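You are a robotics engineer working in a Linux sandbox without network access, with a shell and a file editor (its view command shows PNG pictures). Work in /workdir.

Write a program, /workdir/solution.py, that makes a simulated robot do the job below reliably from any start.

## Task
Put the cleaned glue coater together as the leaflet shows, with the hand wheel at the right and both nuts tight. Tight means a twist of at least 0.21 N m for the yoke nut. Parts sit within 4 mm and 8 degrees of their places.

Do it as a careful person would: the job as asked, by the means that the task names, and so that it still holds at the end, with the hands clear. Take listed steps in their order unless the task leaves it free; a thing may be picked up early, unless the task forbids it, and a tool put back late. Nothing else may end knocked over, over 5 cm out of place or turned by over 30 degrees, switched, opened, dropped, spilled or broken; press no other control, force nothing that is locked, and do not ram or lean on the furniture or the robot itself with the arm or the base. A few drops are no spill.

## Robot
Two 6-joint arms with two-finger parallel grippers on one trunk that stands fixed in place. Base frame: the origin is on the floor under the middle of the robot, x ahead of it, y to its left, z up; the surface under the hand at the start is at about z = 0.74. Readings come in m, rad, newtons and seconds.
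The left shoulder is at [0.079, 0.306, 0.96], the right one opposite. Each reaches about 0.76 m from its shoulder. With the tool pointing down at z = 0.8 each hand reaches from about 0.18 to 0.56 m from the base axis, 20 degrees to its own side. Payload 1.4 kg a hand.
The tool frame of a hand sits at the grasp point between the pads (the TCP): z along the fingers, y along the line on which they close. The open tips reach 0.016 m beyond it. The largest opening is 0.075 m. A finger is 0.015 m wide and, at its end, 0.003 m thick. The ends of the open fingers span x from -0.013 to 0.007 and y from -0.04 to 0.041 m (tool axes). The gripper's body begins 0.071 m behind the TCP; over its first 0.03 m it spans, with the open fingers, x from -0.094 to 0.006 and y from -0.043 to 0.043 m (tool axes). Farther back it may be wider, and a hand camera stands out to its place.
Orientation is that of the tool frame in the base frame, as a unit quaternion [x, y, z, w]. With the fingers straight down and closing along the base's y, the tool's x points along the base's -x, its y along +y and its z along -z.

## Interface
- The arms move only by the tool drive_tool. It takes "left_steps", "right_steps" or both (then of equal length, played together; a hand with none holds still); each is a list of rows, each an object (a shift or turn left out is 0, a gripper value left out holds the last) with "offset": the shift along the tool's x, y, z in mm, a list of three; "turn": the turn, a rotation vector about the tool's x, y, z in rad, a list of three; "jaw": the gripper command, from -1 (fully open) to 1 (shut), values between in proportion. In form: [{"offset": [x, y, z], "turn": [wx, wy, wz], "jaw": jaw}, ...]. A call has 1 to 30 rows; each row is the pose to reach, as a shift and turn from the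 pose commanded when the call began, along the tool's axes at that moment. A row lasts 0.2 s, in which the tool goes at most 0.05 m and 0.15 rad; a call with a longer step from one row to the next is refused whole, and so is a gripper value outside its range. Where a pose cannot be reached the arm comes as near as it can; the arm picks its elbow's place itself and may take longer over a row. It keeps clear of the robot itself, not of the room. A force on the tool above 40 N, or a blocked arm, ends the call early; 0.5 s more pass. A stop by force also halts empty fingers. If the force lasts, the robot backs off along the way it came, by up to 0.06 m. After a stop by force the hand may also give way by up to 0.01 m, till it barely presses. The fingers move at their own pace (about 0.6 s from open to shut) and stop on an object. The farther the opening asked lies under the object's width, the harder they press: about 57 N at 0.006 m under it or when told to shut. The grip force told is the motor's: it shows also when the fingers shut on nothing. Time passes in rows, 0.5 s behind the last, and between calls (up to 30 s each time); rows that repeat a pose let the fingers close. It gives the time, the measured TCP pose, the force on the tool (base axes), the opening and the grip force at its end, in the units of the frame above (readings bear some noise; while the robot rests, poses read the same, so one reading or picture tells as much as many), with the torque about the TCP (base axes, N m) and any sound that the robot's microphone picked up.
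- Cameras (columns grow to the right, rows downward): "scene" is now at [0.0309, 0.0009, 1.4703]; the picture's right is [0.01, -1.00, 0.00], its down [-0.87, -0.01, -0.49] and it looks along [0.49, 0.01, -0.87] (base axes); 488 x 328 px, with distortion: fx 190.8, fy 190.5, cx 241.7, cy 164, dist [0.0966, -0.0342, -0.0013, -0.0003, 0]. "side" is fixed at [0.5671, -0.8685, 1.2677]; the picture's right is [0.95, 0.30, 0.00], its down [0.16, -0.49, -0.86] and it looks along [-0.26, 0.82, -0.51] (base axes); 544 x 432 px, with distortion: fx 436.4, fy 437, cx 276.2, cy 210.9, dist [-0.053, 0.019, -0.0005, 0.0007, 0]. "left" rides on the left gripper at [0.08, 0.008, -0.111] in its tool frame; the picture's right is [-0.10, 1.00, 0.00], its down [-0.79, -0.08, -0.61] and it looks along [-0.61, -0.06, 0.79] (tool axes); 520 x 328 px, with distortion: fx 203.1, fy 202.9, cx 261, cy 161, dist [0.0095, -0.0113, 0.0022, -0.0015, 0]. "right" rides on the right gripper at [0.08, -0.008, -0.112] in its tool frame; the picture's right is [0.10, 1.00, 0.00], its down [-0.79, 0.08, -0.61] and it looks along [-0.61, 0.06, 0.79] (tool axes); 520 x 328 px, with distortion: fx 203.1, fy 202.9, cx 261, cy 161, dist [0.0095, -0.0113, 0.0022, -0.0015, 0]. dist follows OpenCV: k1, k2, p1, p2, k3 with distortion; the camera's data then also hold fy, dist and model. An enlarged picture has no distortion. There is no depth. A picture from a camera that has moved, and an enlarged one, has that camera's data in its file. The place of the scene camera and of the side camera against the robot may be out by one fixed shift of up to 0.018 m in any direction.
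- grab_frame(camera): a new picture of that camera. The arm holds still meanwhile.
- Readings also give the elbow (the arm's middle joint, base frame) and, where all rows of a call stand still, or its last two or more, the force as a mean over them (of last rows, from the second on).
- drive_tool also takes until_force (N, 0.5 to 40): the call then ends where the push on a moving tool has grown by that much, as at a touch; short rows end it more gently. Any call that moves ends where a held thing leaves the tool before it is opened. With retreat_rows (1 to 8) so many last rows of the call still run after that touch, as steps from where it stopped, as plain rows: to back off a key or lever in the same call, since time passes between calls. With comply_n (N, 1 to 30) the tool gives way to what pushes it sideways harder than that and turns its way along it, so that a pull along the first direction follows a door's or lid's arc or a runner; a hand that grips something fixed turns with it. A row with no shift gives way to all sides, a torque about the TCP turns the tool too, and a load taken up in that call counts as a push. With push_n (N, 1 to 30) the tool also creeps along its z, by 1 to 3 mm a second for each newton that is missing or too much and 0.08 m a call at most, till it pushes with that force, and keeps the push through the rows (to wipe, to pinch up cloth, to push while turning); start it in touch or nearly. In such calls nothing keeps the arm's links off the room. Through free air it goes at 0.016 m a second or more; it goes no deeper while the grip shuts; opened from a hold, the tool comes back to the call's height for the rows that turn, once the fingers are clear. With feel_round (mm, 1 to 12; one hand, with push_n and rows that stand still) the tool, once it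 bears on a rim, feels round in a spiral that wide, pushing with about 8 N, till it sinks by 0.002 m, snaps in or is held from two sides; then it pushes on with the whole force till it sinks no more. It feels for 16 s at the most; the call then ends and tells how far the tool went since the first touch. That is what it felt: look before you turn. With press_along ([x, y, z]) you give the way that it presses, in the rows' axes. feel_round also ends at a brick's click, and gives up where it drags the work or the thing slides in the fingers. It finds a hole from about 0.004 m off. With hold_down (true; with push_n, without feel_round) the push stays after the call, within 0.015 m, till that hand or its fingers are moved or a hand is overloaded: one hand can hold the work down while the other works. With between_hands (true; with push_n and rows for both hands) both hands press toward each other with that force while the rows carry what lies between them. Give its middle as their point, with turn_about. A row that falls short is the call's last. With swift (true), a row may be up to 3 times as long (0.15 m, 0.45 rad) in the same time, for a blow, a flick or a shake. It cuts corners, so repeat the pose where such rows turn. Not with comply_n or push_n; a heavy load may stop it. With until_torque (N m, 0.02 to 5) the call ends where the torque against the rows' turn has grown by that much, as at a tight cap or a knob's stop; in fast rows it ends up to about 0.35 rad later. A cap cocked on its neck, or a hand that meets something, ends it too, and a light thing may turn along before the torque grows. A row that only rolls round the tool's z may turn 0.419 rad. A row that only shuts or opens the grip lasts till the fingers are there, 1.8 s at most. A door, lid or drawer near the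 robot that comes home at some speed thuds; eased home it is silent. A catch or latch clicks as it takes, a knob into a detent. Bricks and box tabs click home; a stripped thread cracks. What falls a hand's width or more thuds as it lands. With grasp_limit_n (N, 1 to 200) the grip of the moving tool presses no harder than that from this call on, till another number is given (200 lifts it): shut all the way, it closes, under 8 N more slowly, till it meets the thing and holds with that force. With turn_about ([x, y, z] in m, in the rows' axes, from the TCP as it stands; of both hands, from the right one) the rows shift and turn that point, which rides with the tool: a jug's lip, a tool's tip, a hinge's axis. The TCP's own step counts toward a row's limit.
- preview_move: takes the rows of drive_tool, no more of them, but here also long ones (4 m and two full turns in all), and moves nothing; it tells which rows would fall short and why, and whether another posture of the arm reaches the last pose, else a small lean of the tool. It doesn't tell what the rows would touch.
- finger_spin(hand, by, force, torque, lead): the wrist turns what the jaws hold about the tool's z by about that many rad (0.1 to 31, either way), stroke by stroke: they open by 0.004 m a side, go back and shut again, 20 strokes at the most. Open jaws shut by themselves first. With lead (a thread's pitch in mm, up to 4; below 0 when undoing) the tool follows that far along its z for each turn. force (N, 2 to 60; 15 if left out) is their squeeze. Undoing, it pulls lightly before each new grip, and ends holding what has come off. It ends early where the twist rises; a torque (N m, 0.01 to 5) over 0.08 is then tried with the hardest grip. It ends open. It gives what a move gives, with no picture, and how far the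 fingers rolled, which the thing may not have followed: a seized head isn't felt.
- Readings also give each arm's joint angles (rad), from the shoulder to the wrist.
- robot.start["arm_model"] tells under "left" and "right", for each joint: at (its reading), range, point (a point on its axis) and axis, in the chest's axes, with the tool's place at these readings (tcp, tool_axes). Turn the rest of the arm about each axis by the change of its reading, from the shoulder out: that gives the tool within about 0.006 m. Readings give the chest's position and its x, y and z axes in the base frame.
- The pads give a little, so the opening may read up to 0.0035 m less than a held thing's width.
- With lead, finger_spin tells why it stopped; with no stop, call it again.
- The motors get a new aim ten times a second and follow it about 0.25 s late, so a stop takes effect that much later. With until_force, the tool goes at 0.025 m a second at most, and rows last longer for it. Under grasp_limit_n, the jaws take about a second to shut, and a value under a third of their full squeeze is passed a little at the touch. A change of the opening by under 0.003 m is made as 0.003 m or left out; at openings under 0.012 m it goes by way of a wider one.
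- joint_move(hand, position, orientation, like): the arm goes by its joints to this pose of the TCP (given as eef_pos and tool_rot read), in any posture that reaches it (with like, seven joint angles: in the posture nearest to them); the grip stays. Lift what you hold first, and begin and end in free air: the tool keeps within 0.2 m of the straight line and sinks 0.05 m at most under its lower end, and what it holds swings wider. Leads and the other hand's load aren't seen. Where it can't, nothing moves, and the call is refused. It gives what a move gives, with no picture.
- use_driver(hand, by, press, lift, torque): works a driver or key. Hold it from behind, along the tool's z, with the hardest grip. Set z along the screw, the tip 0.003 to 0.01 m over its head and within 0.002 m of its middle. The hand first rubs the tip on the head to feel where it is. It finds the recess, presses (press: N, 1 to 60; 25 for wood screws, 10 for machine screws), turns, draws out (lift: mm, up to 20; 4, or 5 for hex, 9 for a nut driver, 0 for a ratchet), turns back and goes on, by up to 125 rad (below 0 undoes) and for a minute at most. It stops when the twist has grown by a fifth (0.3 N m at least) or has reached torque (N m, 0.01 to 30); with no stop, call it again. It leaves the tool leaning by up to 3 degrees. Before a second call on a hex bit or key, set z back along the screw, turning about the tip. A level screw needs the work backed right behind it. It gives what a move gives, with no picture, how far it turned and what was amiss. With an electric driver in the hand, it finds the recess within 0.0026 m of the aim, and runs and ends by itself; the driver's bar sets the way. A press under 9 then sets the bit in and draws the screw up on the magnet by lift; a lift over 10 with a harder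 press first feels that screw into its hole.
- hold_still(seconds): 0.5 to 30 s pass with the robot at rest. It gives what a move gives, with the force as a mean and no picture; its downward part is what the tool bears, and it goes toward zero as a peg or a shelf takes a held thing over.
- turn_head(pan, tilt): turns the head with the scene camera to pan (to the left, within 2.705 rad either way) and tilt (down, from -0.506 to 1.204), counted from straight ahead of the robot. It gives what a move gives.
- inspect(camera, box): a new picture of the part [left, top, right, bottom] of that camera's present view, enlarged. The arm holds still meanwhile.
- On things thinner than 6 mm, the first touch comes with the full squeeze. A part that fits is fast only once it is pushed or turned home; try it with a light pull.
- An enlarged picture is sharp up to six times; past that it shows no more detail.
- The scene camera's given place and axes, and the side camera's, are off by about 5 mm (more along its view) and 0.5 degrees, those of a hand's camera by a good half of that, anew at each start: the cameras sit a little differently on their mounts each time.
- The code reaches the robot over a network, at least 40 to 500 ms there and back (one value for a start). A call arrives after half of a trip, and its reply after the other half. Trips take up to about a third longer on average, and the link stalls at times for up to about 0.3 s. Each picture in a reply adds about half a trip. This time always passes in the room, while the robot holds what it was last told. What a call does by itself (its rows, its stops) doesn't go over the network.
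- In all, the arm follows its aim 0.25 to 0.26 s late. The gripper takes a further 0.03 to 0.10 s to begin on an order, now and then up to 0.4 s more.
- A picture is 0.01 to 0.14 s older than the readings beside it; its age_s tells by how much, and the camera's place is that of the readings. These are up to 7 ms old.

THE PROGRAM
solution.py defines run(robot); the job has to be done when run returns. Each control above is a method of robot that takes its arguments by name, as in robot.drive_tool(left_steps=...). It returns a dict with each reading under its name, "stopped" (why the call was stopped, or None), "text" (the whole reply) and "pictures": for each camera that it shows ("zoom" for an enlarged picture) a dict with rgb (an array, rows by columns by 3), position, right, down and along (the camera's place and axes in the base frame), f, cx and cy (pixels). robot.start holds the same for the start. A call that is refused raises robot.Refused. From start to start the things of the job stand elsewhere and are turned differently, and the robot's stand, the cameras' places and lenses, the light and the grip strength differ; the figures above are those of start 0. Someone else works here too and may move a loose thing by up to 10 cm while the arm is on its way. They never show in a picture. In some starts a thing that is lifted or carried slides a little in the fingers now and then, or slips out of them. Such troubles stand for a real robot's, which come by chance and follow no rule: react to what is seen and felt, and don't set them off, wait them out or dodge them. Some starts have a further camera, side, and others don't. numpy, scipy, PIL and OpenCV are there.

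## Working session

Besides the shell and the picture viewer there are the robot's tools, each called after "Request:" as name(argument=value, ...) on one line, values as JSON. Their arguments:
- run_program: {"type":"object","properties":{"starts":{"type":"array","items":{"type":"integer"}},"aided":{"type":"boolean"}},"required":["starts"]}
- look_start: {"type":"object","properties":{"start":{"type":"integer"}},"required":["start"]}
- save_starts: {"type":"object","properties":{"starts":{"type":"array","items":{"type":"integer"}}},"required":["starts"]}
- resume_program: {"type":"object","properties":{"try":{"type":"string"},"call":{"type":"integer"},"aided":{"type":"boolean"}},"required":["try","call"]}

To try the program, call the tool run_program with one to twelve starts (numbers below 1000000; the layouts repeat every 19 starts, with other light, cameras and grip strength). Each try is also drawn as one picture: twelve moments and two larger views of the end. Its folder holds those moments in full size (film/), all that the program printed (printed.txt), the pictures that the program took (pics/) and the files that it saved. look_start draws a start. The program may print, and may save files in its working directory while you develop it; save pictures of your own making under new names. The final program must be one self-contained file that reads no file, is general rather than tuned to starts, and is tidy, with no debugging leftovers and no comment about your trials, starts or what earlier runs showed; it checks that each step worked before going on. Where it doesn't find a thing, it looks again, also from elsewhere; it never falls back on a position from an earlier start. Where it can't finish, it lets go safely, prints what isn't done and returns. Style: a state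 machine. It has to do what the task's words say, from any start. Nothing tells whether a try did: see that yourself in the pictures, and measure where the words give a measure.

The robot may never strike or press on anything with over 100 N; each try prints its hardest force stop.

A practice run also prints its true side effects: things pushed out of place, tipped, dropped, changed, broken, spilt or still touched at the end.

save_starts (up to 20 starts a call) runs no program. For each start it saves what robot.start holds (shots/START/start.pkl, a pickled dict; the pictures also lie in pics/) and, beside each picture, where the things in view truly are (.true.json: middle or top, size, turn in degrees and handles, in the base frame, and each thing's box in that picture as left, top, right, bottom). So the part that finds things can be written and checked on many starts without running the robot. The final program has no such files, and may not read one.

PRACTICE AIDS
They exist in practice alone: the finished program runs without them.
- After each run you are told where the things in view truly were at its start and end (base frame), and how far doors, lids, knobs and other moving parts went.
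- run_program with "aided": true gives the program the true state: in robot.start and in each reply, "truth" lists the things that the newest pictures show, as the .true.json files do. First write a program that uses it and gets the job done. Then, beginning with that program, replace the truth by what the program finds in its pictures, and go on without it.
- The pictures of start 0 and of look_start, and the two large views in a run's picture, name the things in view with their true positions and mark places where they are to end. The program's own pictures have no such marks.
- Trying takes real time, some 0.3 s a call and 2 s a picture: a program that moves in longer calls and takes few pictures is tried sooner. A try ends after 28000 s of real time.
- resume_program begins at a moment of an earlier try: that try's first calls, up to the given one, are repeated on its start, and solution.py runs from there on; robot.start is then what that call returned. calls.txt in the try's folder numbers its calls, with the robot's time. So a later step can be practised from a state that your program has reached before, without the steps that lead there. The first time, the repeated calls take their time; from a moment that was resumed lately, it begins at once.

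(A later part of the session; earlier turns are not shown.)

```bash
cd /workdir && cat src/e_plan.py
```

```text
# ---------------------------------------------------------------- choosing grips

STAND_OFF = 55 * MM
LIFT = 30 * MM
LEG_COST = 1.6
STROKE_OPENING = 46 * MM
STROKE_STEP = 7.5 * DEG


def ease(slack):
    """Worth of a posture with so much slack in its tightest joint."""
    return np.where(slack > 0.04, -4 * np.maximum(0.28 - slack, 0), -np.inf)


def roominess(apart, above):
    """Worth of so much room to other things and to the ground."""
    worth = -np.maximum(9 * MM - apart, 0) / (6 * MM) - np.maximum(4.5 * MM - above, 0) / (4 * MM)
    worth -= np.maximum(2 * MM - apart, 0) / (1 * MM)
    return np.where((apart > 0.6 * MM) & (above > 2.4 * MM), worth, -np.inf)


def outlook(tools):
    """Worth of the hand camera's view, which should come from above."""
    down = tools[:, 2, :3] @ unit((0.08, 0, -0.111))
    return -1.8 * np.maximum(0.72 - down, 0)


class Station:
    """A pose of a part, and what each grip of each arm is worth there.

    scores (arm, look-alike pose, grip) start from the reach alone and fall as
    they are checked against the things around.
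    """

    def __init__(self, bench, linkages, kind, T, cloud, grips=None):
        self.bench, self.linkages, self.kind, self.T, self.cloud = bench, linkages, kind, T, cloud
        self.grips = grips or kind.grips
        self.lift = LIFT
        if kind is not FRAME and bench.in_frame(T):
            self.lift = max(bench.frame.place[2] + (STUD_TOP + 12) * MM - kind.lowest(T), LIFT)
        self.poses = T @ kind.alike
        self.scores = np.full((len(linkages), len(kind.alike), len(self.grips.G)), -np.inf, np.float32)
        self.checked = np.zeros(self.scores.shape, bool)
        alike, grip = np.nonzero(self._off_the_ground())
        tools = self.poses[alike] @ self.grips.G[grip]
        for arm, linkage in enumerate(linkages):
            slack, live = np.full(len(tools), np.inf), np.arange(len(tools))
            for move in self.moves():
                slack[live] = np.minimum(slack[live], linkage.slack(linkage.joints(move(tools[live]))))
                live = live[slack[live] > 0]
            self.scores[arm, alike, grip] = ease(slack) + outlook(tools)

    def moves(self):
        return (lambda T: T, lambda T: backed(T, STAND_OFF), lambda T: shifted(T, self.lift * EZ))

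    def _off_the_ground(self):
        up = np.einsum("sj,njk->snk", self.poses[:, 2], self.grips.G)
        fingers = (up[..., :3] @ (FINGER_CORNERS * (1, 0, 1)).T
                   - np.abs(up[..., 1:2]) * (FINGER_CORNERS[:, 1] + self.grips.opening[:, None] / 2))
        lowest = up[..., 3] + np.minimum(fingers.min(2), (up[..., :3] @ PALM_CORNERS.T).min(2))
        return lowest > self.bench.ground(self.T[None, :3, 3], -40 * MM)[0] + 2 * MM

    def best(self):
        return self.scores.max(1)

    def tool(self, arm, grip):
        alike = self.scores[arm, :, grip].argmax()
        return self.poses[alike] @ self.grips.G[grip]

    def check(self, arm, grips):
        """Checks each grip's best look-alike pose; tells whether the first was checked before."""
        alike = self.scores[arm][:, grips].argmax(0)
        fresh = ~self.checked[arm, alike, grips] & np.isfinite(self.scores[arm, alike, grips])
        alike, chosen = alike[fresh], grips[fresh]
        if len(chosen):
            self.scores[arm, alike, chosen] += self.room(arm, self.poses[alike] @ self.grips.G[chosen], chosen)
            self.checked[arm, alike, chosen] = True
        return not fresh[0]

    def _along(self, arm, ways, gaps):
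        """Worth of the least room over several poses of each candidate."""
        worth = np.zeros(len(gaps))
        for tools in ways:
            live = np.isfinite(worth)
            if live.any():
                room = self.bench.clearance(self.linkages[arm], tools[live], gaps[live], self.cloud)
                worth[live] = np.minimum(worth[live], roominess(*room))
        return worth

    def room(self, arm, tools, grips):
        ways = [tools, backed(tools, 20 * MM), backed(tools, STAND_OFF)]
        ways += [shifted(tools, h * EZ) for h in np.arange(self.lift, 10 * MM, -25 * MM)]
        return self._along(arm, ways, self.grips.opening[grips])


class SeatStation(Station):
    """A seat in the frame; the part may be let go some way above it."""

    def __init__(self, bench, linkages, seat, cloud):
        self.seat = seat
        self.drop = {}
        super().__init__(bench, linkages, seat.kind, bench.frame.T @ seat.at, cloud)

    def moves(self):
        seat = self.seat
        return (lambda T: shifted(T, seat.clear * EZ), lambda T: shifted(T, seat.drops[-1] * EZ),
                lambda T: backed(shifted(T, seat.drops[-1] * EZ), STAND_OFF))

    def _off_the_ground(self):
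        return np.ones(self.scores.shape[1:], bool)

    def room(self, arm, tools, grips):
        seat, width = self.seat, self.grips.width[grips]
        heights = np.arange(seat.drops[-1], seat.clear + 10 * MM, 15 * MM)
        way_down = self._along(arm, [shifted(tools, h * EZ) for h in heights], width)
        worth = np.full((len(seat.drops), len(tools)), -np.inf)
        live = np.isfinite(way_down)
        for k, drop in reversed(list(enumerate(seat.drops))):
            low = shifted(tools[live], drop * EZ)
            room = self._along(arm, [backed(low, b) for b in (0, 20 * MM, STAND_OFF)], width[live] + seat.spare)
            room[self.linkages[arm].slack(self.linkages[arm].joints(low)) < 0.04] = -np.inf
            worth[k, live] = np.minimum(room, way_down[live]) - 0.5 * (k / len(seat.drops)) ** 2
            worth[k] -= 1.2 * bool(drop and seat.outward)
            live &= np.isfinite(worth[k])
        for tool, k in zip(tools, worth.argmax(0)):
            self.drop[tool.round(5).tobytes()] = seat.drops[k]
        return worth.max(0)

    def drop_for(self, tool):
        return self.drop[tool.round(5).tobytes()]


class Leg:
    """One carry: an arm takes a part at one station and leaves it at the next."""

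    def __init__(self, arm, grip, start, goal):
        self.arm, self.grip, self.start, self.goal = arm, grip, start, goal
        self.take, self.leave = start.tool(arm, grip), goal.tool(arm, grip)
        self.width, self.opening = start.grips.width[grip], start.grips.opening[grip]

    def shun(self, bench, kind):
        """Makes this grip, and those like it, worth less from now on."""
        grips = kind.grips
        alike = np.einsum("nij,ij->n", grips.G[:, :3, :3], grips.G[self.grip, :3, :3]) > 1 + 2 * np.cos(22 * DEG)
        handicap = bench.handicaps.setdefault(kind, np.zeros((len(HANDS), len(grips.G)), np.float32))
        handicap[self.arm, alike & (grips.width == self.width)] += 0.7


def chain(start, goals, rests, count, floor=-np.inf):
    """The best way from start to one of the goals in so many legs, and its worth."""
    worth = start.grips.worth.astype(np.float32)
    layers = [[start]] + [rests] * (count - 1) + [goals]
    tables = {id(layer): np.array([s.best().ravel() for s in layer]) for layer in layers}
    each = np.tile(worth, len(start.linkages)) - np.ravel(start.bench.handicaps.get(start.kind, 0))
    for _ in range(400):
        values, holds = [np.zeros(1, np.float32)], []
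        for before, after in zip(layers, layers[1:]):
            live = np.isfinite(values[-1])
            holds.append((values[-1][live, None] + tables[id(before)][live]).max(0, initial=-np.inf) + each)
            values.append((holds[-1] + tables[id(after)]).max(1) - LEG_COST)
        at, total = int(values[-1].argmax()), float(values[-1].max())
        if not total > floor:
            break
        legs, sound = [], True
        for k in reversed(range(count)):
            options = holds[k] + tables[id(layers[k + 1])][at]
            choice = int(options.argmax())
            arm, grip = divmod(choice, len(worth))
            came = int((values[k] + tables[id(layers[k])][:, choice]).argmax())
            rivals = options.reshape(-1, len(worth))[arm]
            batch = np.argsort(-rivals, kind="stable")[:min(60, np.isfinite(rivals).sum())]
            ends = ((layers[k], came), (layers[k + 1], at))
            legs.insert(0, Leg(arm, grip, *(layer[i] for layer, i in ends)))
            for layer, i in ends:
                sound &= layer[i].check(arm, batch)
                tables[id(layer)][i] = layer[i].best().ravel()
            at = came
        if sound:
            return legs, total
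    return None, -np.inf


def free_spots(bench, thing, others, count=9):
    """Level places, clear of the other points, where a part can be set down and gripped anew."""
    x, y = np.meshgrid(np.arange(0.22, 0.58, 0.02), np.arange(-0.5, 0.64, 0.02))
    spots = np.c_[x.ravel(), y.ravel(), 0 * x.ravel()]
    size = min(thing.kind.shape.radius, 0.035)
    height = bench.ground(spots, size + 10 * MM)
    level = height == bench.ground(spots, -size - 10 * MM)
    spots[:, 2] = height
    room = cKDTree(others[::4, :2]).query(spots[:, :2])[0] - size
    merit = np.where(level & (room > 0.025) & (bench.inside(spots) > 0.04), np.minimum(room, 0.08), -np.inf)
    merit -= 0.15 * np.hypot(spots[:, 0] - 0.36, spots[:, 1] - bench.frame.place[1])
    chosen = []
    while len(chosen) < count and np.isfinite(merit.max()):
        chosen.append(spots[merit.argmax()])
        merit[np.linalg.norm(spots - chosen[-1], axis=1) < 0.09] = -np.inf
    return chosen


def rest_poses(bench, thing):
    """Poses in which a part can lie at the free spots."""
    others = np.vstack([bench.cloud([thing]), bench.reserved])
    kind, cloud, spots = thing.kind, cKDTree(others[::3]), free_spots(bench, thing, others)
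    poses = []
    for T, spot in itertools.product(kind.stances[::2], spots):
        T = shifted(T, spot - kind.lowest(T) * EZ)
        points = apply(T, kind.cloud[::8])
        if (np.all(bench.ground(points, 6 * MM) <= spot[2]) and bench.inside(points).min() > -0.02
                and cloud.query(points)[0].min() > 15 * MM):
            poses.append(T)
    return poses


def plan(bench, linkages, thing, seats):
    """The legs that bring a part into one of the seats, or None."""
    cloud = bench.cloud([thing])
    start = Station(bench, linkages, thing.kind, thing.T, cloud)
    goals = [SeatStation(bench, linkages, seat, cloud) for seat in seats]
    legs, worth = chain(start, goals, [], 1)
    rests = None
    for count in (2, 3):
        if worth < -count * LEG_COST - 1.0:
            if rests is None:
                rests = [Station(bench, linkages, thing.kind, T, cloud) for T in rest_poses(bench, thing)]
            if rests:
                other, other_worth = chain(start, goals, rests, count, worth)
                if other:
                    legs, worth = other, other_worth
    return legs, worth


def plan_aside(bench, linkages, thing):
    """The leg that takes a part to a free spot, or None."""
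    cloud = bench.cloud([thing])
    rests = [Station(bench, linkages, thing.kind, T, cloud) for T in rest_poses(bench, thing)]
    return chain(Station(bench, linkages, thing.kind, thing.T, cloud), rests, [], 1)[0] if rests else None


def plan_release(bench, linkage, thing, grip, opening, origin):
    """A pose in which a part can be let go as it is held, and that of the tool there; or None.

    That is where it came from or at a free spot, and else a little above them.
    """
    held = types.SimpleNamespace(G=inv(grip)[None], opening=np.array([opening]))
    cloud, best, merit = bench.cloud([thing]), None, -np.inf
    places = rest_poses(bench, thing) + [origin] * (not bench.in_frame(origin))
    for height in np.array([0, 5, 10, 18]) * MM:
        for T in places:
            rest = Station(bench, [linkage], thing.kind, shifted(T, height * EZ), cloud, held)
            rest.scores += 2 * (T[2, 2] > 0.99)
            while rest.best().max() > merit and not rest.check(0, np.array([0])):
                pass
            if rest.best().max() > merit:
                best, merit = (rest.T, rest.tool(0, 0)), rest.best().max()
        if best:
            break
    return best


def plan_rake(bench, linkages, thing):
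    """The arm, the tool pose with a fingertip on a part's top, and the shift that drags it nearer; or None.

    The farther behind its middle the tip rests, the less the part tends to tip over.
    """
    cloud, points = bench.cloud([thing]), thing.cloud
    tree, top = cKDTree(cloud[::3]), points[points[:, 2] > points[:, 2].max() - 2.5 * MM]
    arm = int(np.argmin([norm(thing.place - linkage.shoulder) for linkage in linkages]))
    linkage, drag, gain = linkages[arm], None, 6 * MM
    inward = unit((linkage.shoulder - thing.place) * (1, 1, 0))
    for angle in np.array([0, -20, 20, -40, 40]) * DEG:
        for length in np.arange(8, 61, 4) * MM:
            moved = points[::6] + length * rot(EZ * angle) @ inward
            if (bench.ground(moved, 3 * MM).max() > points[:, 2].min() + 5 * MM
                    or tree.query(moved)[0].min() < min(8 * MM, tree.query(points[::6])[0].min() - MM)):
                break
            if length * np.cos(angle) ** 3 > gain:
                drag, gain = length * rot(EZ * angle) @ inward, length * np.cos(angle) ** 3
    if drag is None:
        return None
    tools = np.array([turn(EZ, np.arctan2(-inward[1], -inward[0]) + yaw) @ turn(EY, np.pi - tilt) @ turn(EZ, roll)
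                      for yaw in np.arange(-30, 31, 15) * DEG for tilt in np.arange(20, 71, 2.5) * DEG
                      for roll in np.arange(-100, 101, 10) * DEG])
    corners = gripper_corners(tools, 0.0)
    tips = corners[np.arange(len(tools)), corners[..., 2].argmin(1)]
    tools = shifted(tools, top.mean(0) - tips)[np.linalg.norm(tips, axis=1) < 25 * MM]
    for share in (0.85, 0.6, 0.3, 0, -0.4):
        touches = shifted(tools, share * ((top - top.mean(0)) @ unit(drag)).min() * unit(drag))
        worth = np.zeros(len(tools))
        for shift in (0 * drag, drag, 20 * MM * EZ):
            moved = shifted(touches, shift)
            apart, above = bench.clearance(linkage, moved, 0.0, cloud)
            worth += roominess(apart, above - 3 * MM) + ease(linkage.slack(linkage.joints(moved)) + 0.04)
        if np.isfinite(worth).any():
            return arm, touches[worth.argmax()], drag
    return None


def swept(T, goal):
    """Points of the frame's base on its way to another place."""
    base = FRAME.cloud[FRAME.cloud[:, 2] < 6 * MM][::3]
    return np.vstack([apply(blend(T, goal, share), base) for share in np.linspace(0, 1, 9)])


def berth(bench):
    """The best place in both arms' reach to which the frame can slide without meeting a mat."""
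    T = bench.frame.T
    corners = box(*np.c_[FRAME.shape.low, FRAME.shape.high].ravel())[::2]
    edge = np.linspace(corners[[0, 1, 3, 2]], corners[[1, 3, 2, 0]], 12).reshape(-1, 3)
    near = [cKDTree(t.cloud[::6, :2]) for t in bench.things[1:] if abs(t.place[1] - T[1, 3]) < 0.3]
    best, merit = T, -np.inf
    for shift in itertools.product(np.arange(0, -0.26, -0.01), np.arange(-0.1, 0.11, 0.01), [0]):
        goal = shifted(T, shift)
        way = apply(T, edge) + np.linspace(0.15, 1, 7)[:, None, None] * shift
        room = sum(np.all(bench.ground(way, swell) == TABLE_Z) for swell in (4 * MM, 12 * MM, 20 * MM))
        worth = 0.012 * room - abs(goal[0, 3] - 0.39) - 0.25 * abs(goal[1, 3] - 0.03) - 0.1 * abs(shift[1])
        if room and bench.inside(way[-1]).min() > 0.012 and worth > merit:
            worth -= 0.025 * sum(tree.query(way[..., :2])[0].min() < 21 * MM for tree in near)
            if worth > merit:
                best, merit = goal, worth
    return best


def plan_pull(bench, linkages, goal):
    """The leg that slides the frame to a place, or None."""
    ends = [Station(bench, linkages, FRAME, T, bench.cloud([bench.frame])) for T in (bench.frame.T, goal)]
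    way = unit(goal[:3, 3] - bench.frame.place)
    lever = (FRAME.grips.G[:, :3, 3] - (0, -18 * MM, 0)) @ goal[:3, :3].T
    ends[0].scores += 10 * lever @ way - 20 * np.abs(lever @ np.cross(EZ, way))
    legs = chain(ends[0], ends[1:], [], 1)[0]
    return legs and legs[0]


def plan_strokes(bench, linkages, seat):
    """The best strokes on a nut: each an arm and a row of tool poses that turns clockwise about the stud."""
    cloud, angles = bench.cloud([seat.thing]), np.arange(2 * np.pi, -2 * np.pi, -STROKE_STEP)
    spins, strokes = bench.frame.T @ seat.at @ hinge(3 * MM * EZ, 2, angles), []
    for tilt, (arm, linkage) in itertools.product(np.arange(-20, 51, 10) * DEG, enumerate(linkages)):
        tools = spins @ turn(EY, np.pi - tilt) @ pose((1.5 * MM, 0, -10 * MM - 2 * MM * abs(np.sin(tilt))))
        q = linkage.joints(tools)
        good = np.minimum(linkage.slack(q), linkage.slack(linkage.joints(backed(tools, 40 * MM)))) > 0.06
        if good.any():
            good[good] = bench.clearance(linkage, tools[good], STROKE_OPENING, cloud)[0] > 1.5 * MM
        good[1:] &= np.abs(np.diff(q, axis=0)).max(1) < 0.3
        first, last = max(np.flatnonzero(np.diff(np.r_[0, good, 0])).reshape(-1, 2), key=np.diff, default=(0, 0))
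        count = min(last - first, 21)
        start = (first + last - count) // 2
        if count > 3:
            strokes.append(((count - 3) * np.cos(tilt) ** 4, arm, tools[start:start + count]))
    return [stroke[1:] for stroke in sorted(strokes, key=lambda s: -s[0])[:3]]
```

```bash
cd /workdir && cat src/b_parts.py
```

```text
# ---------------------------------------------------------------- the gripper

TIP = 16 * MM
WIDEST = 75 * MM
FINGER_LEVELS = ((16, -6, 5.5, 0.2, 2.9), (-9.4, -24.8, 5.5, 0.3, 7.2), (-34, -47.2, 6, 2, 16.6),
                 (-52, -74, 7, 2, 25), (-56, -95, 7, 2, 26), (-71, -95, 7, 0, 27))
FINGER = [slab(FINGER_LEVELS[k:k + 2]) for k in range(5)]
PALM = [box(-85, 0, -43, 43, -71, -61), box(-96, 8, -45, 45, -90, -71),
        box(-96, -70, -19, 19, -116, -90), box(-20, 80, -14, 14, -132, -116),
        lathe(((-195, 32), (-90, 32)), (-44, 0), 12),
        np.array([(87 + x, y, -122 + z) for x, z in ring(20, 4) for y in (-23, 23)])]
FINGER_ENDS = {s: Shape([p * (1, s, 1) for p in FINGER[:2]], spacing=1) for s in (-1, 1)}
FINGER_SCREENS = {s: Shape([p * (1, s, 1) for p in FINGER], spacing=50) for s in (-1, 1)}
PALM_SCREEN = Shape(PALM[:2], spacing=50)


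class Field:
    """How far each point round a solid lies from it, looked up in a grid."""

    FAR = 25 * MM

    def __init__(self, pieces, cell):
        self.cell = cell
        corners = np.vstack(pieces) * MM
        self.low = corners.min(0) - self.FAR
        size = np.ceil((corners.max(0) + self.FAR - self.low) / cell).astype(int)
        self.grid = np.full(size, self.FAR, np.float32)
        for piece in pieces:
            solid = Shape([piece], spacing=50)
            first = ((solid.low - self.FAR - self.low) / cell).astype(int)
            last = np.minimum(((solid.high + self.FAR - self.low) / cell).astype(int), size)
            x, y, z = np.ix_(*(self.low[k] + (np.arange(first[k], last[k]) + 0.5) * cell for k in range(3)))
            part = self.grid[tuple(map(slice, first, last))]
            beyond = np.maximum(np.maximum(abs(x - np.clip(x, solid.low[0], solid.high[0])),
                                           abs(y - np.clip(y, solid.low[1], solid.high[1]))),
                                abs(z - np.clip(z, solid.low[2], solid.high[2])))
            beyond[beyond == 0] = -1
            for a, b, c, d in solid.planes:
                np.maximum(beyond, a * x + b * y + c * z + d, out=beyond)
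            np.minimum(part, beyond, out=part)
        self.grid[[0, -1]] = self.grid[:, [0, -1]] = self.grid[:, :, [0, -1]] = self.FAR

    def __call__(self, x, y, z):
        index = [np.clip(((v - low) / self.cell).astype(np.int32), 0, n - 1)
                 for v, low, n in zip((x, y, z), self.low, self.grid.shape)]
        return self.grid[index[0], index[1], index[2]]


FINGER_FIELD, PALM_FIELD = Field(FINGER, 1 * MM), Field(PALM, 2 * MM)
FINGER_CORNERS, PALM_CORNERS = np.vstack(FINGER) * MM, np.vstack(PALM) * MM


def gripper_clearance(tools, gaps, points):
    """For each tool pose and opening, how far the gripper stays from the points."""
    gaps = np.broadcast_to(gaps, len(tools))
    least = np.full(len(tools), Field.FAR)
    chunk = max(1, 400000 // max(len(points), 1))
    for k in range(0, len(tools) if len(points) else 0, chunk):
        back = inv(tools[k:k + chunk]).astype(np.float32)
        x, y, z = np.moveaxis(back[:, :3, :3] @ points.T.astype(np.float32) + back[:, :3, 3:], 1, 0)
        finger = FINGER_FIELD(x, np.abs(y) - gaps[k:k + chunk, None].astype(np.float32) / 2, z)
        least[k:k + chunk] = np.minimum(finger, PALM_FIELD(x, y, z)).min(1)
    return least


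def gripper_corners(tools, gaps):
    """The corners of the gripper for each tool pose and opening."""
    half = np.broadcast_to(gaps, len(tools))[:, None, None] / 2 * EY
    fingers = FINGER_CORNERS + half
    local = np.concatenate([fingers, fingers * (1, -1, 1), PALM_CORNERS + 0 * half], 1)
    return local @ np.swapaxes(tools[:, :3, :3], 1, 2) + tools[:, None, :3, 3]


def gripper_screens(tool, gap, swell=1.2 * MM):
    """The gripper as something that hides things from a camera."""
    fingers = [(FINGER_SCREENS[s], tool @ pose(s * gap / 2 * EY), swell) for s in (-1, 1)]
    return fingers + [(PALM_SCREEN, tool, swell)]


# ---------------------------------------------------------------- the parts
# Each part has the frame's axes when it is in place: x along the rollers
# toward the hand wheel, y toward the back, z up.

SIDES = (-1, 1)
POST_X, STUD_Y, POST_TOP, STUD_TOP, SOCKET_Y, SOCKET_TOP = 78, 22, 124, 149.8, -54, 28.3


def frame_shape():
    rounded, sharp = [box(-100, 100, -80.3, 44.2, 2.9, 14.5)], []
    for s in SIDES:
        rounded.append(box(72 * s, 84 * s, -32, 32, 14.5, 28.2))
        for t in SIDES:
            rounded.append(box(72 * s, 84 * s, 12.2 * t, 32 * t, 28.2, POST_TOP))
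            radius, top = (3.85, STUD_TOP) if s == t else (3.55, 136)
            sharp.append(lathe(((POST_TOP, radius), (top - 2, radius), (top, 2.5)),
                               (POST_X * s, STUD_Y * t), 20))
        sharp += [box(-30, 30, 30 * s, 31.5 * s, 14.5, 18.7), box(60.5 * s, 61.8 * s, -14.5, 14.5, 14.5, 18.7),
                  box(20.3 * s, 24.5 * s, SOCKET_Y - 16.6, SOCKET_Y + 16.6, 14.5, SOCKET_TOP),
                  box(-20.3, 20.3, SOCKET_Y + 12.4 * s, SOCKET_Y + 16.6 * s, 14.5, SOCKET_TOP)]
    return Shape(rounded + sharp, spacing=2, rounding=[1.8] * len(rounded) + [0] * len(sharp))


def grooved(solid_z, groove_z, radius=5.4):
    """A bearing's body between two levels, with a half-round groove at the second."""
    a = np.linspace(-np.pi / 2, np.pi / 2, 7)
    y, z = radius * np.sin(a), groove_z + np.sign(solid_z - groove_z) * radius * np.cos(a)
    return [box(-10, 10, radius * s, 11.7 * s, solid_z, groove_z) for s in SIDES] + [
        np.array([(x, y[k], level) for x in (-10, 10) for k in (i, i + 1) for level in (solid_z, z[k])])
        for i in range(6)]


def flanges(z0, z1):
    return [box(6.65 * s, 10 * s, 11.7 * t, 16 * t, z0, z1) for s in SIDES for t in SIDES]


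def roller(right_end):
    return ([shaft(-51.5, 51.5, 20, 48), shaft(-93.5, -66.7, 5, 20), shaft(66.7, right_end, 5, 20)]
            + [shaft(51.5 * s, 66.7 * s, 7.45, 20) for s in SIDES])


def trough_shape():
    def outline(inset, z):
        bend = (55.2, 24.5) + ring(3.3 - inset, 8)[:3]
        flat = np.vstack([bend, bend[::-1] * (-1, 1), -bend, bend[::-1] * (1, -1)])
        return np.c_[flat, np.full(len(flat), z)]

    loops = [outline(inset, z) for inset in (0, 1.25) for z in (-9.6, 11)]
    walls = [np.vstack([loop[[k - 1, k]] for loop in loops]) for k in range(12)]
    return Shape([np.vstack([outline(0, -10.6), loops[0]])] + walls, spacing=2)


def yoke_shape():
    holes = [(rim(4.4, 4 * u, (POST_X * s, STUD_Y * t)), u * EZ) for s in SIDES for t in SIDES for u in SIDES]
    ends = [box(64.7 * s, 91 * s, -34, 34, -4, 4) for s in SIDES]
    return Shape([box(-64.7, 64.7, -14.2, 14.2, -4, 4)] + ends, holes)


def turns(axis, count):
    return [turn(axis, 2 * np.pi * k / count) for k in range(count)]


def with_flip(alike, axis):
    return alike + [S @ turn(axis, np.pi) for S in alike]


class Hold:
    """Two opposite faces that the fingers can close on (mm).

    anchors lie midway between the faces; depths say how far along the fingers
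    an anchor may lie; cants are the angles by which the fingers may be askew
    about the part's x.
    """

    def __init__(self, axis, width, anchors, depths, worth=0.0, area=110, cants=(0,), spare=9):
        self.axis, self.width, self.anchors = axis, width * MM, np.array(anchors, float) * MM
        self.depths, self.worth, self.area = np.array(depths) * MM, worth, area * MM ** 2
        self.cants, self.spare = np.array(cants) * DEG, spare * MM


class Kind:
    """A sort of part: its shape, its symmetry, how it may be held and how it may lie.

    colour gives its tones against those of a mat, and how far they may differ; raised
    is how high its stands hold it (mm).
    """

    def __init__(self, name, shape, alike, holds, downs=(), mass=0.03, colour=None, raised=0):
        self.name, self.shape, self.alike, self.holds = name, shape, np.array(alike), holds
        self.mass, self.colour, self.raised = mass, colour, raised * MM
        self.axis = unit(rotvec(self.alike[1])).round() if len(alike) > 30 else None
        self.rests = [pose(R=swing(down, -EZ)) for down in [-EZ, *downs]]
        self.stances = []
        for T in (spin @ rest for rest in self.rests for spin in turns(EZ, 36)):
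            if all(angle_between(self.nearest(T, other), other) > 6 * DEG for other in self.stances):
                self.stances.append(T)
        self.cloud = shape.skin(4 * MM)
        self._grips = None

    @property
    def grips(self):
        if self._grips is None:
            self._grips = Grips(self)
        return self._grips

    def lowest(self, T):
        return float(apply(T, self.shape.corners)[:, 2].min())

    def nearest(self, T, other):
        """Of the poses that look like T, the one turned most like the other."""
        return max(T @ self.alike, key=lambda A: np.sum(A[:3, :3] * other[:3, :3]))

    def twins(self, T):
        """The poses, turned over from T, that fill about the same room and yet differ."""
        poses = [T]
        for axis in np.eye(3):
            flipped = T @ about(self.cloud.mean(0), rot(np.pi * axis))
            if all(angle_between(self.nearest(flipped, other), other) > 1 for other in poses):
                poses.append(flipped)
        return poses[1:]


def along_x(reach, step, y=0, z=0):
    return [(x, y, z) for x in range(-reach, reach + 1, step)]


def bearing_holds(levels, height, middle=0):
    depths = (4, 9, 12, 15, 18)
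    return [Hold(EX, 20, [(0, y, z) for z in levels for y in (-6, 0, 6)], depths, area=150),
            Hold(EY, 32, [(8.3 * s, 0, z) for z in levels for s in SIDES], (6, 9, 12, 14), -0.8, 80),
            Hold(EZ, height, [(0, 11 * s, middle) for s in SIDES], (4, 9, 13), -0.4, 100)]


FRAME = Kind("frame", frame_shape(), [np.eye(4)],
             [Hold(EX, 49, [(0, SOCKET_Y, 22.3)], (10, 12, 14), area=150),
              Hold(EX, 12, [(POST_X * s, 23 * t, 40) for s in SIDES for t in SIDES], (4, 9), area=200)], mass=0)
TROUGH = Kind("trough", trough_shape(), turns(EZ, 2),
              [Hold(EY, 55.6, along_x(45, 9, z=4), (7, 11), area=160),
               Hold(EY, 1.5, along_x(30, 15, 27.2, 5), (9, 12), -0.4, 140),
               Hold(EX, 1.5, [(57.9, 0, 5)], (9, 12), -0.6, 140)], [EZ], 0.1, (-0.27, -0.12, -0.15, 0.35, 0.09, 0.12))
LOWER = Kind("lower bearing", Shape(grooved(-8, 8) + flanges(-8, 8), spacing=1), turns(EZ, 2),
             bearing_holds([0], 16), [EZ, EX, EY], 0.06, (-0.2, 0.26, 0.52, 0.55, 0.17, 0.26))
MIDDLE = Kind("middle bearing", Shape(grooved(0, 21) + grooved(0, -21) + flanges(-21, 21), spacing=1),
              with_flip(turns(EZ, 2), EX), bearing_holds([0, 12], 42), [EX, EY],
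              colour=(0.3, -0.1, -0.09, 0.4, 0.07, 0.09))
UPPER = Kind("upper bearing", Shape(grooved(3.4, -12.5) + flanges(-12.5, 3.4)
                                    + [lathe(((3.4, 3.5), (10.4, 3.5), (12.5, 2.55)), sides=20)], spacing=1),
             turns(EZ, 2), bearing_holds([-4.5], 16, -4.5), [EX, EY, (0, 0.58, 0.81), (0.81, 0, 0.58)],
             colour=(-0.6, -0.15, -0.2, 0.42, 0.08, 0.1))
SLEEVE = Kind("sleeve", Shape([lathe(((-10, 8), (10, 8)))], [(rim(3.9, 10 * s), s * EZ) for s in SIDES], 1),
              with_flip(turns(EZ, 36), EX),
              [Hold(EY, 16, [(0, 0, z) for z in (-4, 0, 4)], (2, 6, 9, 12), area=90, spare=7),
               Hold(EZ, 20, [(0, 0, 0)], (6, 10), -0.6, 80)], [EX], 0.01, (-0.35, -0.72, -0.88, 0.5, 0.22, 0.24))
NUT = Kind("nut", Shape([lathe(((-2.1, 15), (8, 15)), sides=12), lathe(((-8, 8.3), (-2.1, 8.3)), sides=24)],
                        [(rim(4.2, 8 * s), s * EZ) for s in SIDES], 1), turns(EZ, 36),
           [Hold(EY, 29.4, [(0, 0, 3)], (4, 7, 10, 12), area=50)], [EZ, (0.966, 0.259, 0), (0.67, 0, -0.74)], 0.06,
           (0.15, 0.09, 0.55, 0.6, 0.17, 0.38))
STEEL = Kind("steel roller", Shape(roller(106) + [shaft(106, 115.6, 23.5, 48)], spacing=2), turns(EX, 36),
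             [Hold(EY, 40, along_x(40, 10), (10,), area=80, spare=10)], mass=0.5,
             colour=(-0.2, -0.13, -0.17, 0.35, 0.08, 0.1), raised=4.4)
RUBBER = Kind("rubber roller", Shape(roller(93.5), spacing=2), with_flip(turns(EX, 36), EZ),
              [Hold(EY, 40, along_x(40, 10), (4, 9), spare=10)], mass=0.25,
              colour=(-0.4, 0.85, 0.3, 0.4, 0.3, 0.2), raised=8)
YOKE = Kind("yoke", yoke_shape(), with_flip(turns(EZ, 2), EX),
            [Hold(EY, 28.4, along_x(40, 20), (8, 11, 14, 15.2), area=100, cants=(-24, -16, -8, 0, 8, 16, 24)),
             Hold(EX, 26.3, [(77.85, 25, 0)], (8, 11, 14), -0.8, 90)], mass=0.15,
            colour=(0, 0.15, 0.92, 0.4, 0.1, 0.2), raised=8)
FEED = Kind("feed table", Shape([box(-50, 50, -22, 22, 21.1, 24.5), box(-19.8, 19.8, -11.8, 11.8, -24.5, 21.1)],
                                spacing=2), turns(EZ, 2),
            [Hold(EY, 44, along_x(30, 15, z=22.8), (3, 7, 10), -0.2, 50, (-16, -8, 0, 8, 16)),
             Hold(EX, 39.6, [(0, 0, z) for z in (-12, -3, 6, 13)], (6, 11), area=150),
             Hold(EY, 23.6, [(8, 0, z) for z in (-12, -3, 6)], (6, 11), area=150),
             Hold(EZ, 3.4, [(38, -14, 22.8), (38, 14, 22.8), (38, 0, 22.8)], (6,), -0.8, 150)],
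            [EZ, (0.835, 0, -0.55), (0, 0.976, -0.218)], 0.1, (0.15, -0.14, -0.17, 0.35, 0.08, 0.11))
LARGE_PARTS, SMALL_PARTS = (RUBBER, YOKE, STEEL, TROUGH, FEED), (SLEEVE, MIDDLE, UPPER, NUT, LOWER)
FORKS = Shape([box(73 * s, 83 * s, -14, 14, -28, 6) for s in SIDES], spacing=4).skin(4 * MM)
STANDS = {STEEL: FORKS, RUBBER: FORKS, YOKE: Shape([box(-60, 60, -8, 8, -12, -4)], spacing=4).skin(4 * MM)}


class Grips:
    """All ways to hold a kind of part: tool poses in the part's axes, and their worth."""

    def __init__(self, kind):
        found = [self._on(kind, hold) for hold in kind.holds]
        G, width, spare, worth = (np.concatenate(column) for column in zip(*found))
        probe = np.sin(np.arange(16.0)).reshape(4, 4) * (1, 1, 1, 30)
        marks = np.einsum("sij,njk,ik->sn", kind.alike, G, probe).min(0)
        keep = np.unique(marks.round(6), return_index=True)[1]
        keep = keep[gripper_clearance(G[keep], width[keep] + 8 * MM, kind.cloud) > 2.4 * MM]
        self.G, self.width, self.worth = G[keep], width[keep], worth[keep]
        self.opening = np.minimum(self.width + 2 * spare[keep], WIDEST)

    @staticmethod
    def _on(kind, hold):
        u, v = np.roll(hold.axis, 1), np.roll(hold.axis, 2)
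        steps = np.arange(-26, 26.1, 1.3) * MM
        a = np.arange(72)[:, None] * 5 * DEG
        rows = []
        for anchor, sign, cant in itertools.product(hold.anchors, SIDES, hold.cants):
            face = anchor + (steps[:, None, None] * u + steps[:, None] * v).reshape(-1, 3)
            for side in SIDES:
                face = face[kind.shape.clearance(face + side * (hold.width / 2 - 0.6 * MM) * hold.axis) <= 0]
            z = np.cos(a) * u + np.sin(a) * v
            y = np.tile(sign * hold.axis, (len(z), 1))
            axes = np.stack([np.cross(y, z), y, z], 2)
            sunk = hold.width / 2 * abs(np.tan(cant))
            for depth in hold.depths:
                local = (face - anchor) @ axes + (-1.5 * MM, 0, depth)
                behind = TIP - local[..., 2]
                pad = ((behind > 0.5 * MM) & (behind < 28 * MM) & (local[..., 0] < 5.5 * MM)
                       & (local[..., 0] > -6 * MM - 0.73 * behind))
                count = pad.sum(1)
                middle = (pad @ face) / np.maximum(count, 1)[:, None]
                lever = np.linalg.norm(np.cross(middle, hold.axis), axis=1)
                cover = np.minimum(count * (1.3 * MM) ** 2 / hold.area, 1)
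                worth = (hold.worth - 2 * (1 - cover) - lever * (10 + 60 * kind.mass)
                         - (0.3 + 1.5 * abs(cant)) * (cant != 0))
                G = np.tile(np.eye(4), (len(z), 1, 1))
                G[:, :3, :3] = rot(cant * EX) @ axes
                G[:, :3, 3] = anchor - G[:, :3, :3] @ (-1.5 * MM, 0, depth - sunk)
                good = (cover > 0.45) & ((cant == 0) | (np.abs(z[:, 0]) < 0.8))
                rows.append((G[good], worth[good]))
        G, worth = (np.concatenate(column) for column in zip(*rows))
        return G, np.full(len(G), hold.width), np.full(len(G), hold.spare), worth
```

```bash
cd /workdir && cat src/d_reach.py
```

```text
# ---------------------------------------------------------------- the arms' reach

HANDS = ("right", "left")
LIMITS = np.array([(-2.583, 3.019), (-1.536, 2.059), (0.035, 3.054), (-1.536, 1.536), (0.035, 3.107),
                   (-2.059, 2.059)])
UPPER_ARM, FOREARM, CRANK, WRIST = 0.264, np.hypot(0.245, 0.06), np.arctan2(0.06, 0.245), 0.074
LEAST_BEND = 0.6
TO_WRIST = np.array([-0.044, 0, -0.1663])
FLANGE = turn(EY, np.pi / 2) @ pose(-TO_WRIST)


class Linkage:
    """An arm's joints and links, with the errors that its camera has revealed.

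    error holds everywhere; drift is the motion that makes up for what is left of
    it near the posture from which the frame was last seen.
    """

    SPREAD = np.r_[[12 * MM] * 3, [1.5 * DEG] * 3, [1.8 * DEG] * 6,
                   np.array([0.06, 0.1, 0.4, 1.2]) * DEG, [1.5 * MM] * 3, [0.35 * DEG] * 3]

    def __init__(self, hand):
        self.side = 1.0 if hand == "right" else -1.0
        self.shoulder = np.array([0.06, -0.3 * self.side, 0.96])
        self.error = np.zeros(len(self.SPREAD))
        self.drift = np.eye(4)
        self.sightings = []

    def links(self, q):
        s, q = self.side, np.moveaxis(q, -1, 0)
        steps = (hinge(self.shoulder, 2, s * q[0]), hinge(0.02 * EX, 1, q[1]),
                 hinge(UPPER_ARM * EZ, 1, q[2] - np.pi / 2), hinge((0.245, 0, 0.06), 1, q[3]),
                 hinge(WRIST * EX, 2, s * (np.pi / 2 - q[4])), hinge(0 * EX, 0, s * q[5]), FLANGE)
        return list(itertools.accumulate(steps, np.matmul))

    def read_tool(self, q):
        """The tool pose that the robot reads at these joint angles."""
        return self.links(q)[-1]

    def read_joints(self, T):
        """The joint angles at which the robot reads a tool pose, or a stack of them."""
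        R = T[..., :3, :3]
        x, y, z = np.moveaxis(T[..., :3, 3] + R @ TO_WRIST - self.shoulder, -1, 0)
        bearing = np.arctan2(y, x)
        c, s = np.cos(bearing)[..., None], np.sin(bearing)[..., None]
        out, across = c * R[..., 0, :] + s * R[..., 1, :], c * R[..., 1, :] - s * R[..., 0, :]
        pitch = np.arctan2(-R[..., 2, 2], out[..., 2])
        u, v = np.hypot(x, y) - 0.02 - WRIST * np.cos(pitch), z + WRIST * np.sin(pitch)
        bend = (u * u + v * v - UPPER_ARM ** 2 - FOREARM ** 2) / (2 * UPPER_ARM * FOREARM)
        bend = np.where(bend < 1, np.arccos(np.clip(bend, -1, 1)), 1 - bend)
        lift = np.arctan2(u, v) - np.arctan2(FOREARM * np.sin(bend), UPPER_ARM + FOREARM * np.cos(bend))
        return np.stack([self.side * bearing, lift, bend + CRANK, pitch - lift - bend - CRANK + np.pi / 2,
                         np.pi / 2 - self.side * np.arcsin(np.clip(across[..., 2], -1, 1)),
                         self.side * np.arctan2(across[..., 0], across[..., 1])], -1)

    @staticmethod
    def _slip(q, error):
        """How far the links stand from their readings: offsets, and sag under their weight."""
        fore = q[..., 1] + q[..., 2] - np.pi / 2
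        hand = fore + q[..., 3]
        wrist = (1.1 + 0.5 * np.sin(q[..., 4])) * np.cos(hand)
        elbow = 5.3 * np.cos(fore - CRANK) + wrist
        loads = np.stack([0 * hand, 8.6 * np.sin(q[..., 1]) + elbow - 7.5, elbow - 5.8, wrist - 0.6,
                          0.5 * np.sin(hand) * np.cos(q[..., 4]), 0 * hand], -1)
        return error[6:12] + loads * np.r_[0, error[12:16], 0]

    def _ends(self, error):
        base = shifted(about(self.shoulder, rot(error[3:6])), error[:3])
        return self.drift @ base, nudged(np.eye(4), error[16:])

    def tool(self, q, error=None):
        """Where the tool truly is at these joint readings."""
        error = self.error if error is None else error
        base, tip = self._ends(error)
        return base @ self.read_tool(q + self._slip(q, error)) @ tip

    def joints(self, T):
        """The joint readings that truly bring the tool to a pose, or to a stack of them."""
        base, tip = self._ends(self.error)
        q = self.read_joints(inv(base) @ T @ inv(tip))
        return q - self._slip(q - self.error[6:12], self.error)

    @staticmethod
    def slack(q):
        """How far joint angles stay from the limits and from a stretched elbow (rad)."""
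        room = np.minimum(q - LIMITS[:, 0], LIMITS[:, 1] - q).min(-1)
        return np.minimum(room, (q[..., 2] - LEAST_BEND) / 1.6 + 0.03)

    def jacobian(self, q, point):
        """Motion of a point on the tool, and the tool's turn, for each joint's turn."""
        links, s = self.links(q), self.side
        axes = [T[:3, :3] @ a for T, a in zip(links, (s * EZ, EY, EY, EY, -s * EZ, s * EX))]
        return np.array([np.r_[np.cross(a, point - T[:3, 3]), a] for a, T in zip(axes, links)]).T

    def balls(self, q):
        """Centres of balls of 45 mm radius that cover the forearm and wrist, for a stack of angles."""
        fore = q[:, 1] + q[:, 2] - np.pi / 2
        hand = fore + q[:, 3]
        elbow = np.c_[0.02 + UPPER_ARM * np.sin(q[:, 1]), UPPER_ARM * np.cos(q[:, 1])]
        along = FOREARM * np.c_[np.cos(fore - CRANK), -np.sin(fore - CRANK)]
        wrist = elbow + along + WRIST * np.c_[np.cos(hand), -np.sin(hand)]
        flat = np.stack([elbow + k * along for k in (0, 0.25, 0.5, 0.75, 1)]
                        + [wrist, wrist + 0.06 * np.c_[np.sin(hand), np.cos(hand)]], 1)
        bearing = self.side * q[:, :1]
        local = np.stack([flat[..., 0] * np.cos(bearing), flat[..., 0] * np.sin(bearing), flat[..., 1]], -1)
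        return self.shoulder + self.error[:3] + local

    def off_body(self, q):
        """How far the arm stays from the room that the robot keeps free round its body."""
        corners, balls = gripper_corners(self.read_tool(q), WIDEST), self.balls(q) - self.error[:3]
        room = []
        for points, radius in ((corners, 0.0), (balls, 0.04)):
            x, y, z = np.moveaxis(points, -1, 0)
            deck = np.hypot(np.maximum(x - 0.16, 0), np.maximum(z - 0.865, 0))
            room.append(np.minimum(deck, np.hypot(x + 0.043, y) - 0.03).min(1) - radius)
        return np.minimum(*room) - 0.018

    def sensitivity(self, q):
        """How the tool's true pose changes with each error, in units of its spread."""
        here = self.tool(q)
        return np.array([step_between(here, self.tool(q, self.error + step)) / 0.01
                         for step in np.diag(self.SPREAD) * 0.01]).T

    def learn(self, q, T, spread):
        """Takes in that the tool was seen at T, with this covariance, at these readings."""
        spread = spread + np.diag(np.r_[[0.5 * MM] * 3, [0.1 * DEG] * 3] ** 2)
        self.sightings.append([q, T, np.linalg.inv(spread), self.sensitivity(q)])
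        for _ in range(4):
            information, pull = np.eye(len(self.error)), -self.error / self.SPREAD
            for joints, seen, firmness, slopes in self.sightings:
                miss = step_between(self.tool(joints), seen)
                trust = firmness / (1 + miss @ firmness @ miss / 30)
                information += slopes.T @ trust @ slopes
                pull += slopes.T @ trust @ miss
            self.error = self.error + np.linalg.solve(information, pull) * self.SPREAD


# ---------------------------------------------------------------- the bench

TABLE_Z = 0.74
MAT_HEIGHT = 9 * MM
MAT = Shape([box(-167.5, 167.5, -155, 155, 0, 9)], spacing=6)
PEGS = Shape([lathe(((9, 3), (17, 3)), (109, 50 * s), 6) for s in SIDES]).skin(3 * MM)


class Thing:
    """A part on the bench, in a hand or in its seat."""

    def __init__(self, kind, T):
        self.kind, self.T = kind, T
        self.seat, self.inspected = None, False

    @property
    def cloud(self):
        return apply(self.T, self.kind.cloud)

    @property
    def place(self):
        return self.T[:3, 3]


class Seat:
    """A part's place in the frame and the way down into it (heights above the seat, mm).

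    The part starts down at clear, meets its guides at mouth, and is let go at one
    of drops.  It is first stirred on the guides, where its friction is rub, up to
    stirs times.  Then it meets them leaning (degrees about x and y) and off to one
    side (mm along x and y), so that an edge catches as a shove (N) slides it to the
    middle.  On its way down it is pushed outward (N), past the collar of a roller
    below it.  The fingers then open by spare.
    """

    def __init__(self, kind, at, clear, mouth, drops, stirs, lean, aside, shove=2.5, rub=0.35, outward=0, spare=9):
        self.kind, self.at = kind, pose(np.array(at) * MM)
        self.clear, self.mouth, self.drops = clear * MM, mouth * MM, np.array(drops) * MM
        self.stirs, self.rub = stirs, rub
        self.lean, self.aside, self.shove = np.array(lean) * DEG, np.array(aside) * MM, shove
        self.outward, self.spare = outward * np.sign(at[0]), spare * MM
        self.thing, self.tries = None, 0

    def off(self, T):
        """How far a pose (frame's axes) is from this seat; under 1 the part sits in it."""
        home = self.home(T)
        middle = np.vstack([np.diag(self.kind.shape.low), np.diag(self.kind.shape.high)])
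        lifted = (apply(T, middle) - apply(home, middle))[:, 2].max() - (8.5 * MM if self.kind is NUT else 0)
        leeway = 1.4 * MM if self.kind in (STEEL, RUBBER) else MM
        return max(lifted / (2.4 * leeway), norm((T - home)[:2, 3]) / (3.4 * leeway), angle_between(T, home) / (7 * DEG))

    def home(self, T):
        """The part's pose in this seat that looks right and is turned most like T (frame's axes)."""
        at = self.kind.nearest(self.at, T)
        if self.kind.axis is not None:
            at[:3, :3] = swing(T[:3, :3] @ self.kind.axis, at[:3, :3] @ self.kind.axis) @ T[:3, :3]
        return at


def leaflet_steps():
    """The seats in the order of the leaflet; those of one step are in one list."""
    def pair(kind, z, *way, y=0, **more):
        return [Seat(kind, (POST_X * s, y * s, z), *way, **more) for s in SIDES]

    slot, groove = (1, (-4.5, 9), (3, -3)), (2, (0, 3), (-3, 0))
    return [[Seat(TROUGH, (0, 0, 25.2), 120, 4.2, (0,), 0, (-4, 2.5), (-3, -3), 2)],
            pair(LOWER, 36.1, 133, 95.9, (30, 50, 65, 78, 84), *slot),
            [Seat(STEEL, (0, 0, 43.8), 124, 5, (0, 3), *groove, spare=2.4)],
            pair(MIDDLE, 65.1, 117, 79.9, (0, 20, 35, 50, 65), *slot, outward=2),
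            [Seat(RUBBER, (0, 0, 85.8), 82, 5, (0, 3), *groove)],
            pair(UPPER, 98.4, 75, 38.1, (0, 12, 22, 28), *slot, outward=2),
            pair(SLEEVE, 111.5, 40, 8.5, (0, 2), 2, (0, 12), (2.5, 0), rub=0.75),
            [Seat(YOKE, (0, 0, 127.8), 42, 26, (0, 6), 4, (0, 0), (1.5, 1.5), 1)],
            pair(NUT, 140, 34, 17.8, (8.5,), 2, (-8, 8), (2, 2), 1, 0.45, y=STUD_Y),
            [Seat(FEED, (0, SOCKET_Y, 39), 45, 13.8, (0, 4), 1, (-6, 4), (-3, -3))]]


class Bench:
    """What is known of the table and the things on it."""

    def __init__(self, frame):
        self.frame = frame
        self.things = [frame]
        self.mats = []
        self.fixtures = self.reserved = np.zeros((0, 3))
        self.front = np.array([1.0, 0.0, -0.2])
        self.handicaps, self.misses = {}, []

    def loose(self, kind=None):
        return [t for t in self.things[1:] if not t.seat and kind in (None, t.kind)]

    def assembly(self):
        """The shapes of the frame and of the parts in their seats, with their poses in the frame."""
        return [(t.kind.shape, inv(self.frame.T) @ t.T) for t in self.things if t.seat or t is self.frame]

    def lacks(self, kind):
        """How many parts of a kind are not accounted for."""
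        return 1 + (kind in SMALL_PARTS) - sum(t.kind is kind for t in self.things)

    def give_up(self, thing):
        """Forgets a loose part that a hand's camera did not find, and notes where that was."""
        if thing in self.loose():
            self.things.remove(thing)
            self.misses.append(thing)

    def inside(self, points):
        """How far points lie behind the table's front edge."""
        return points[..., :2] @ self.front[:2] + self.front[2]

    def ground(self, points, swell=0.0):
        """Height of the table or mat under points."""
        height = np.full(np.shape(points)[:-1], TABLE_Z)
        for T in self.mats:
            local = (points[..., :2] - T[:2, 3]) @ T[:2, :2]
            height[np.all(np.abs(local) < MAT.high[:2] + swell, axis=-1)] = TABLE_Z + MAT_HEIGHT
        return height

    def height_of(self, kind, T):
        """How far a part would have to sink to touch the ground, or its stands."""
        points = apply(T, kind.cloud[::max(1, len(kind.cloud) // 400)])
        local = apply(inv(self.frame.T), points)[:, :2]
        on_base = np.all((local > FRAME.shape.low[:2] + 4 * MM) & (local < FRAME.shape.high[:2] - 4 * MM), axis=1)
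        ground = np.where(on_base, TABLE_Z + 14.5 * MM, self.ground(points, -1.5 * MM))
        return float((points[:, 2] - ground).min()) - kind.raised

    def in_frame(self, T):
        x, y, _ = apply(inv(self.frame.T), T[:3, 3])
        return abs(x) < 0.1 and abs(y) < 0.045

    def move_frame(self, T):
        motion = T @ inv(self.frame.T)
        for thing in self.things:
            if thing.seat or thing is self.frame:
                thing.T = motion @ thing.T

    def cloud(self, without=()):
        return np.vstack([self.fixtures] + [t.cloud for t in self.things if t not in without])

    def clearance(self, linkage, tools, gaps, cloud):
        """How far gripper and arm stay from the cloud, and the gripper from the ground."""
        corners = gripper_corners(tools, gaps)
        above = (corners[..., 2] - self.ground(corners, 3 * MM)).min(1)
        low, high = corners.min((0, 1)) - Field.FAR, corners.max((0, 1)) + Field.FAR
        apart = gripper_clearance(tools, gaps, cloud[np.all((cloud > low) & (cloud < high), axis=1)])
        q = linkage.joints(tools)
        balls, apart = linkage.balls(q), np.minimum(apart, linkage.off_body(q))
        above = np.minimum(above, balls[..., 2].min(1) - TABLE_Z - 0.06)
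        close = balls[..., 2] < cloud[:, 2].max(initial=0) + 0.07
        if close.any():
            room = np.full(close.shape, np.inf)
            room[close] = cKDTree(cloud[::5], balanced_tree=False).query(balls[close], distance_upper_bound=0.08)[0]
            apart = np.minimum(apart, room.min(1) - 0.05)
        return apart, above
```

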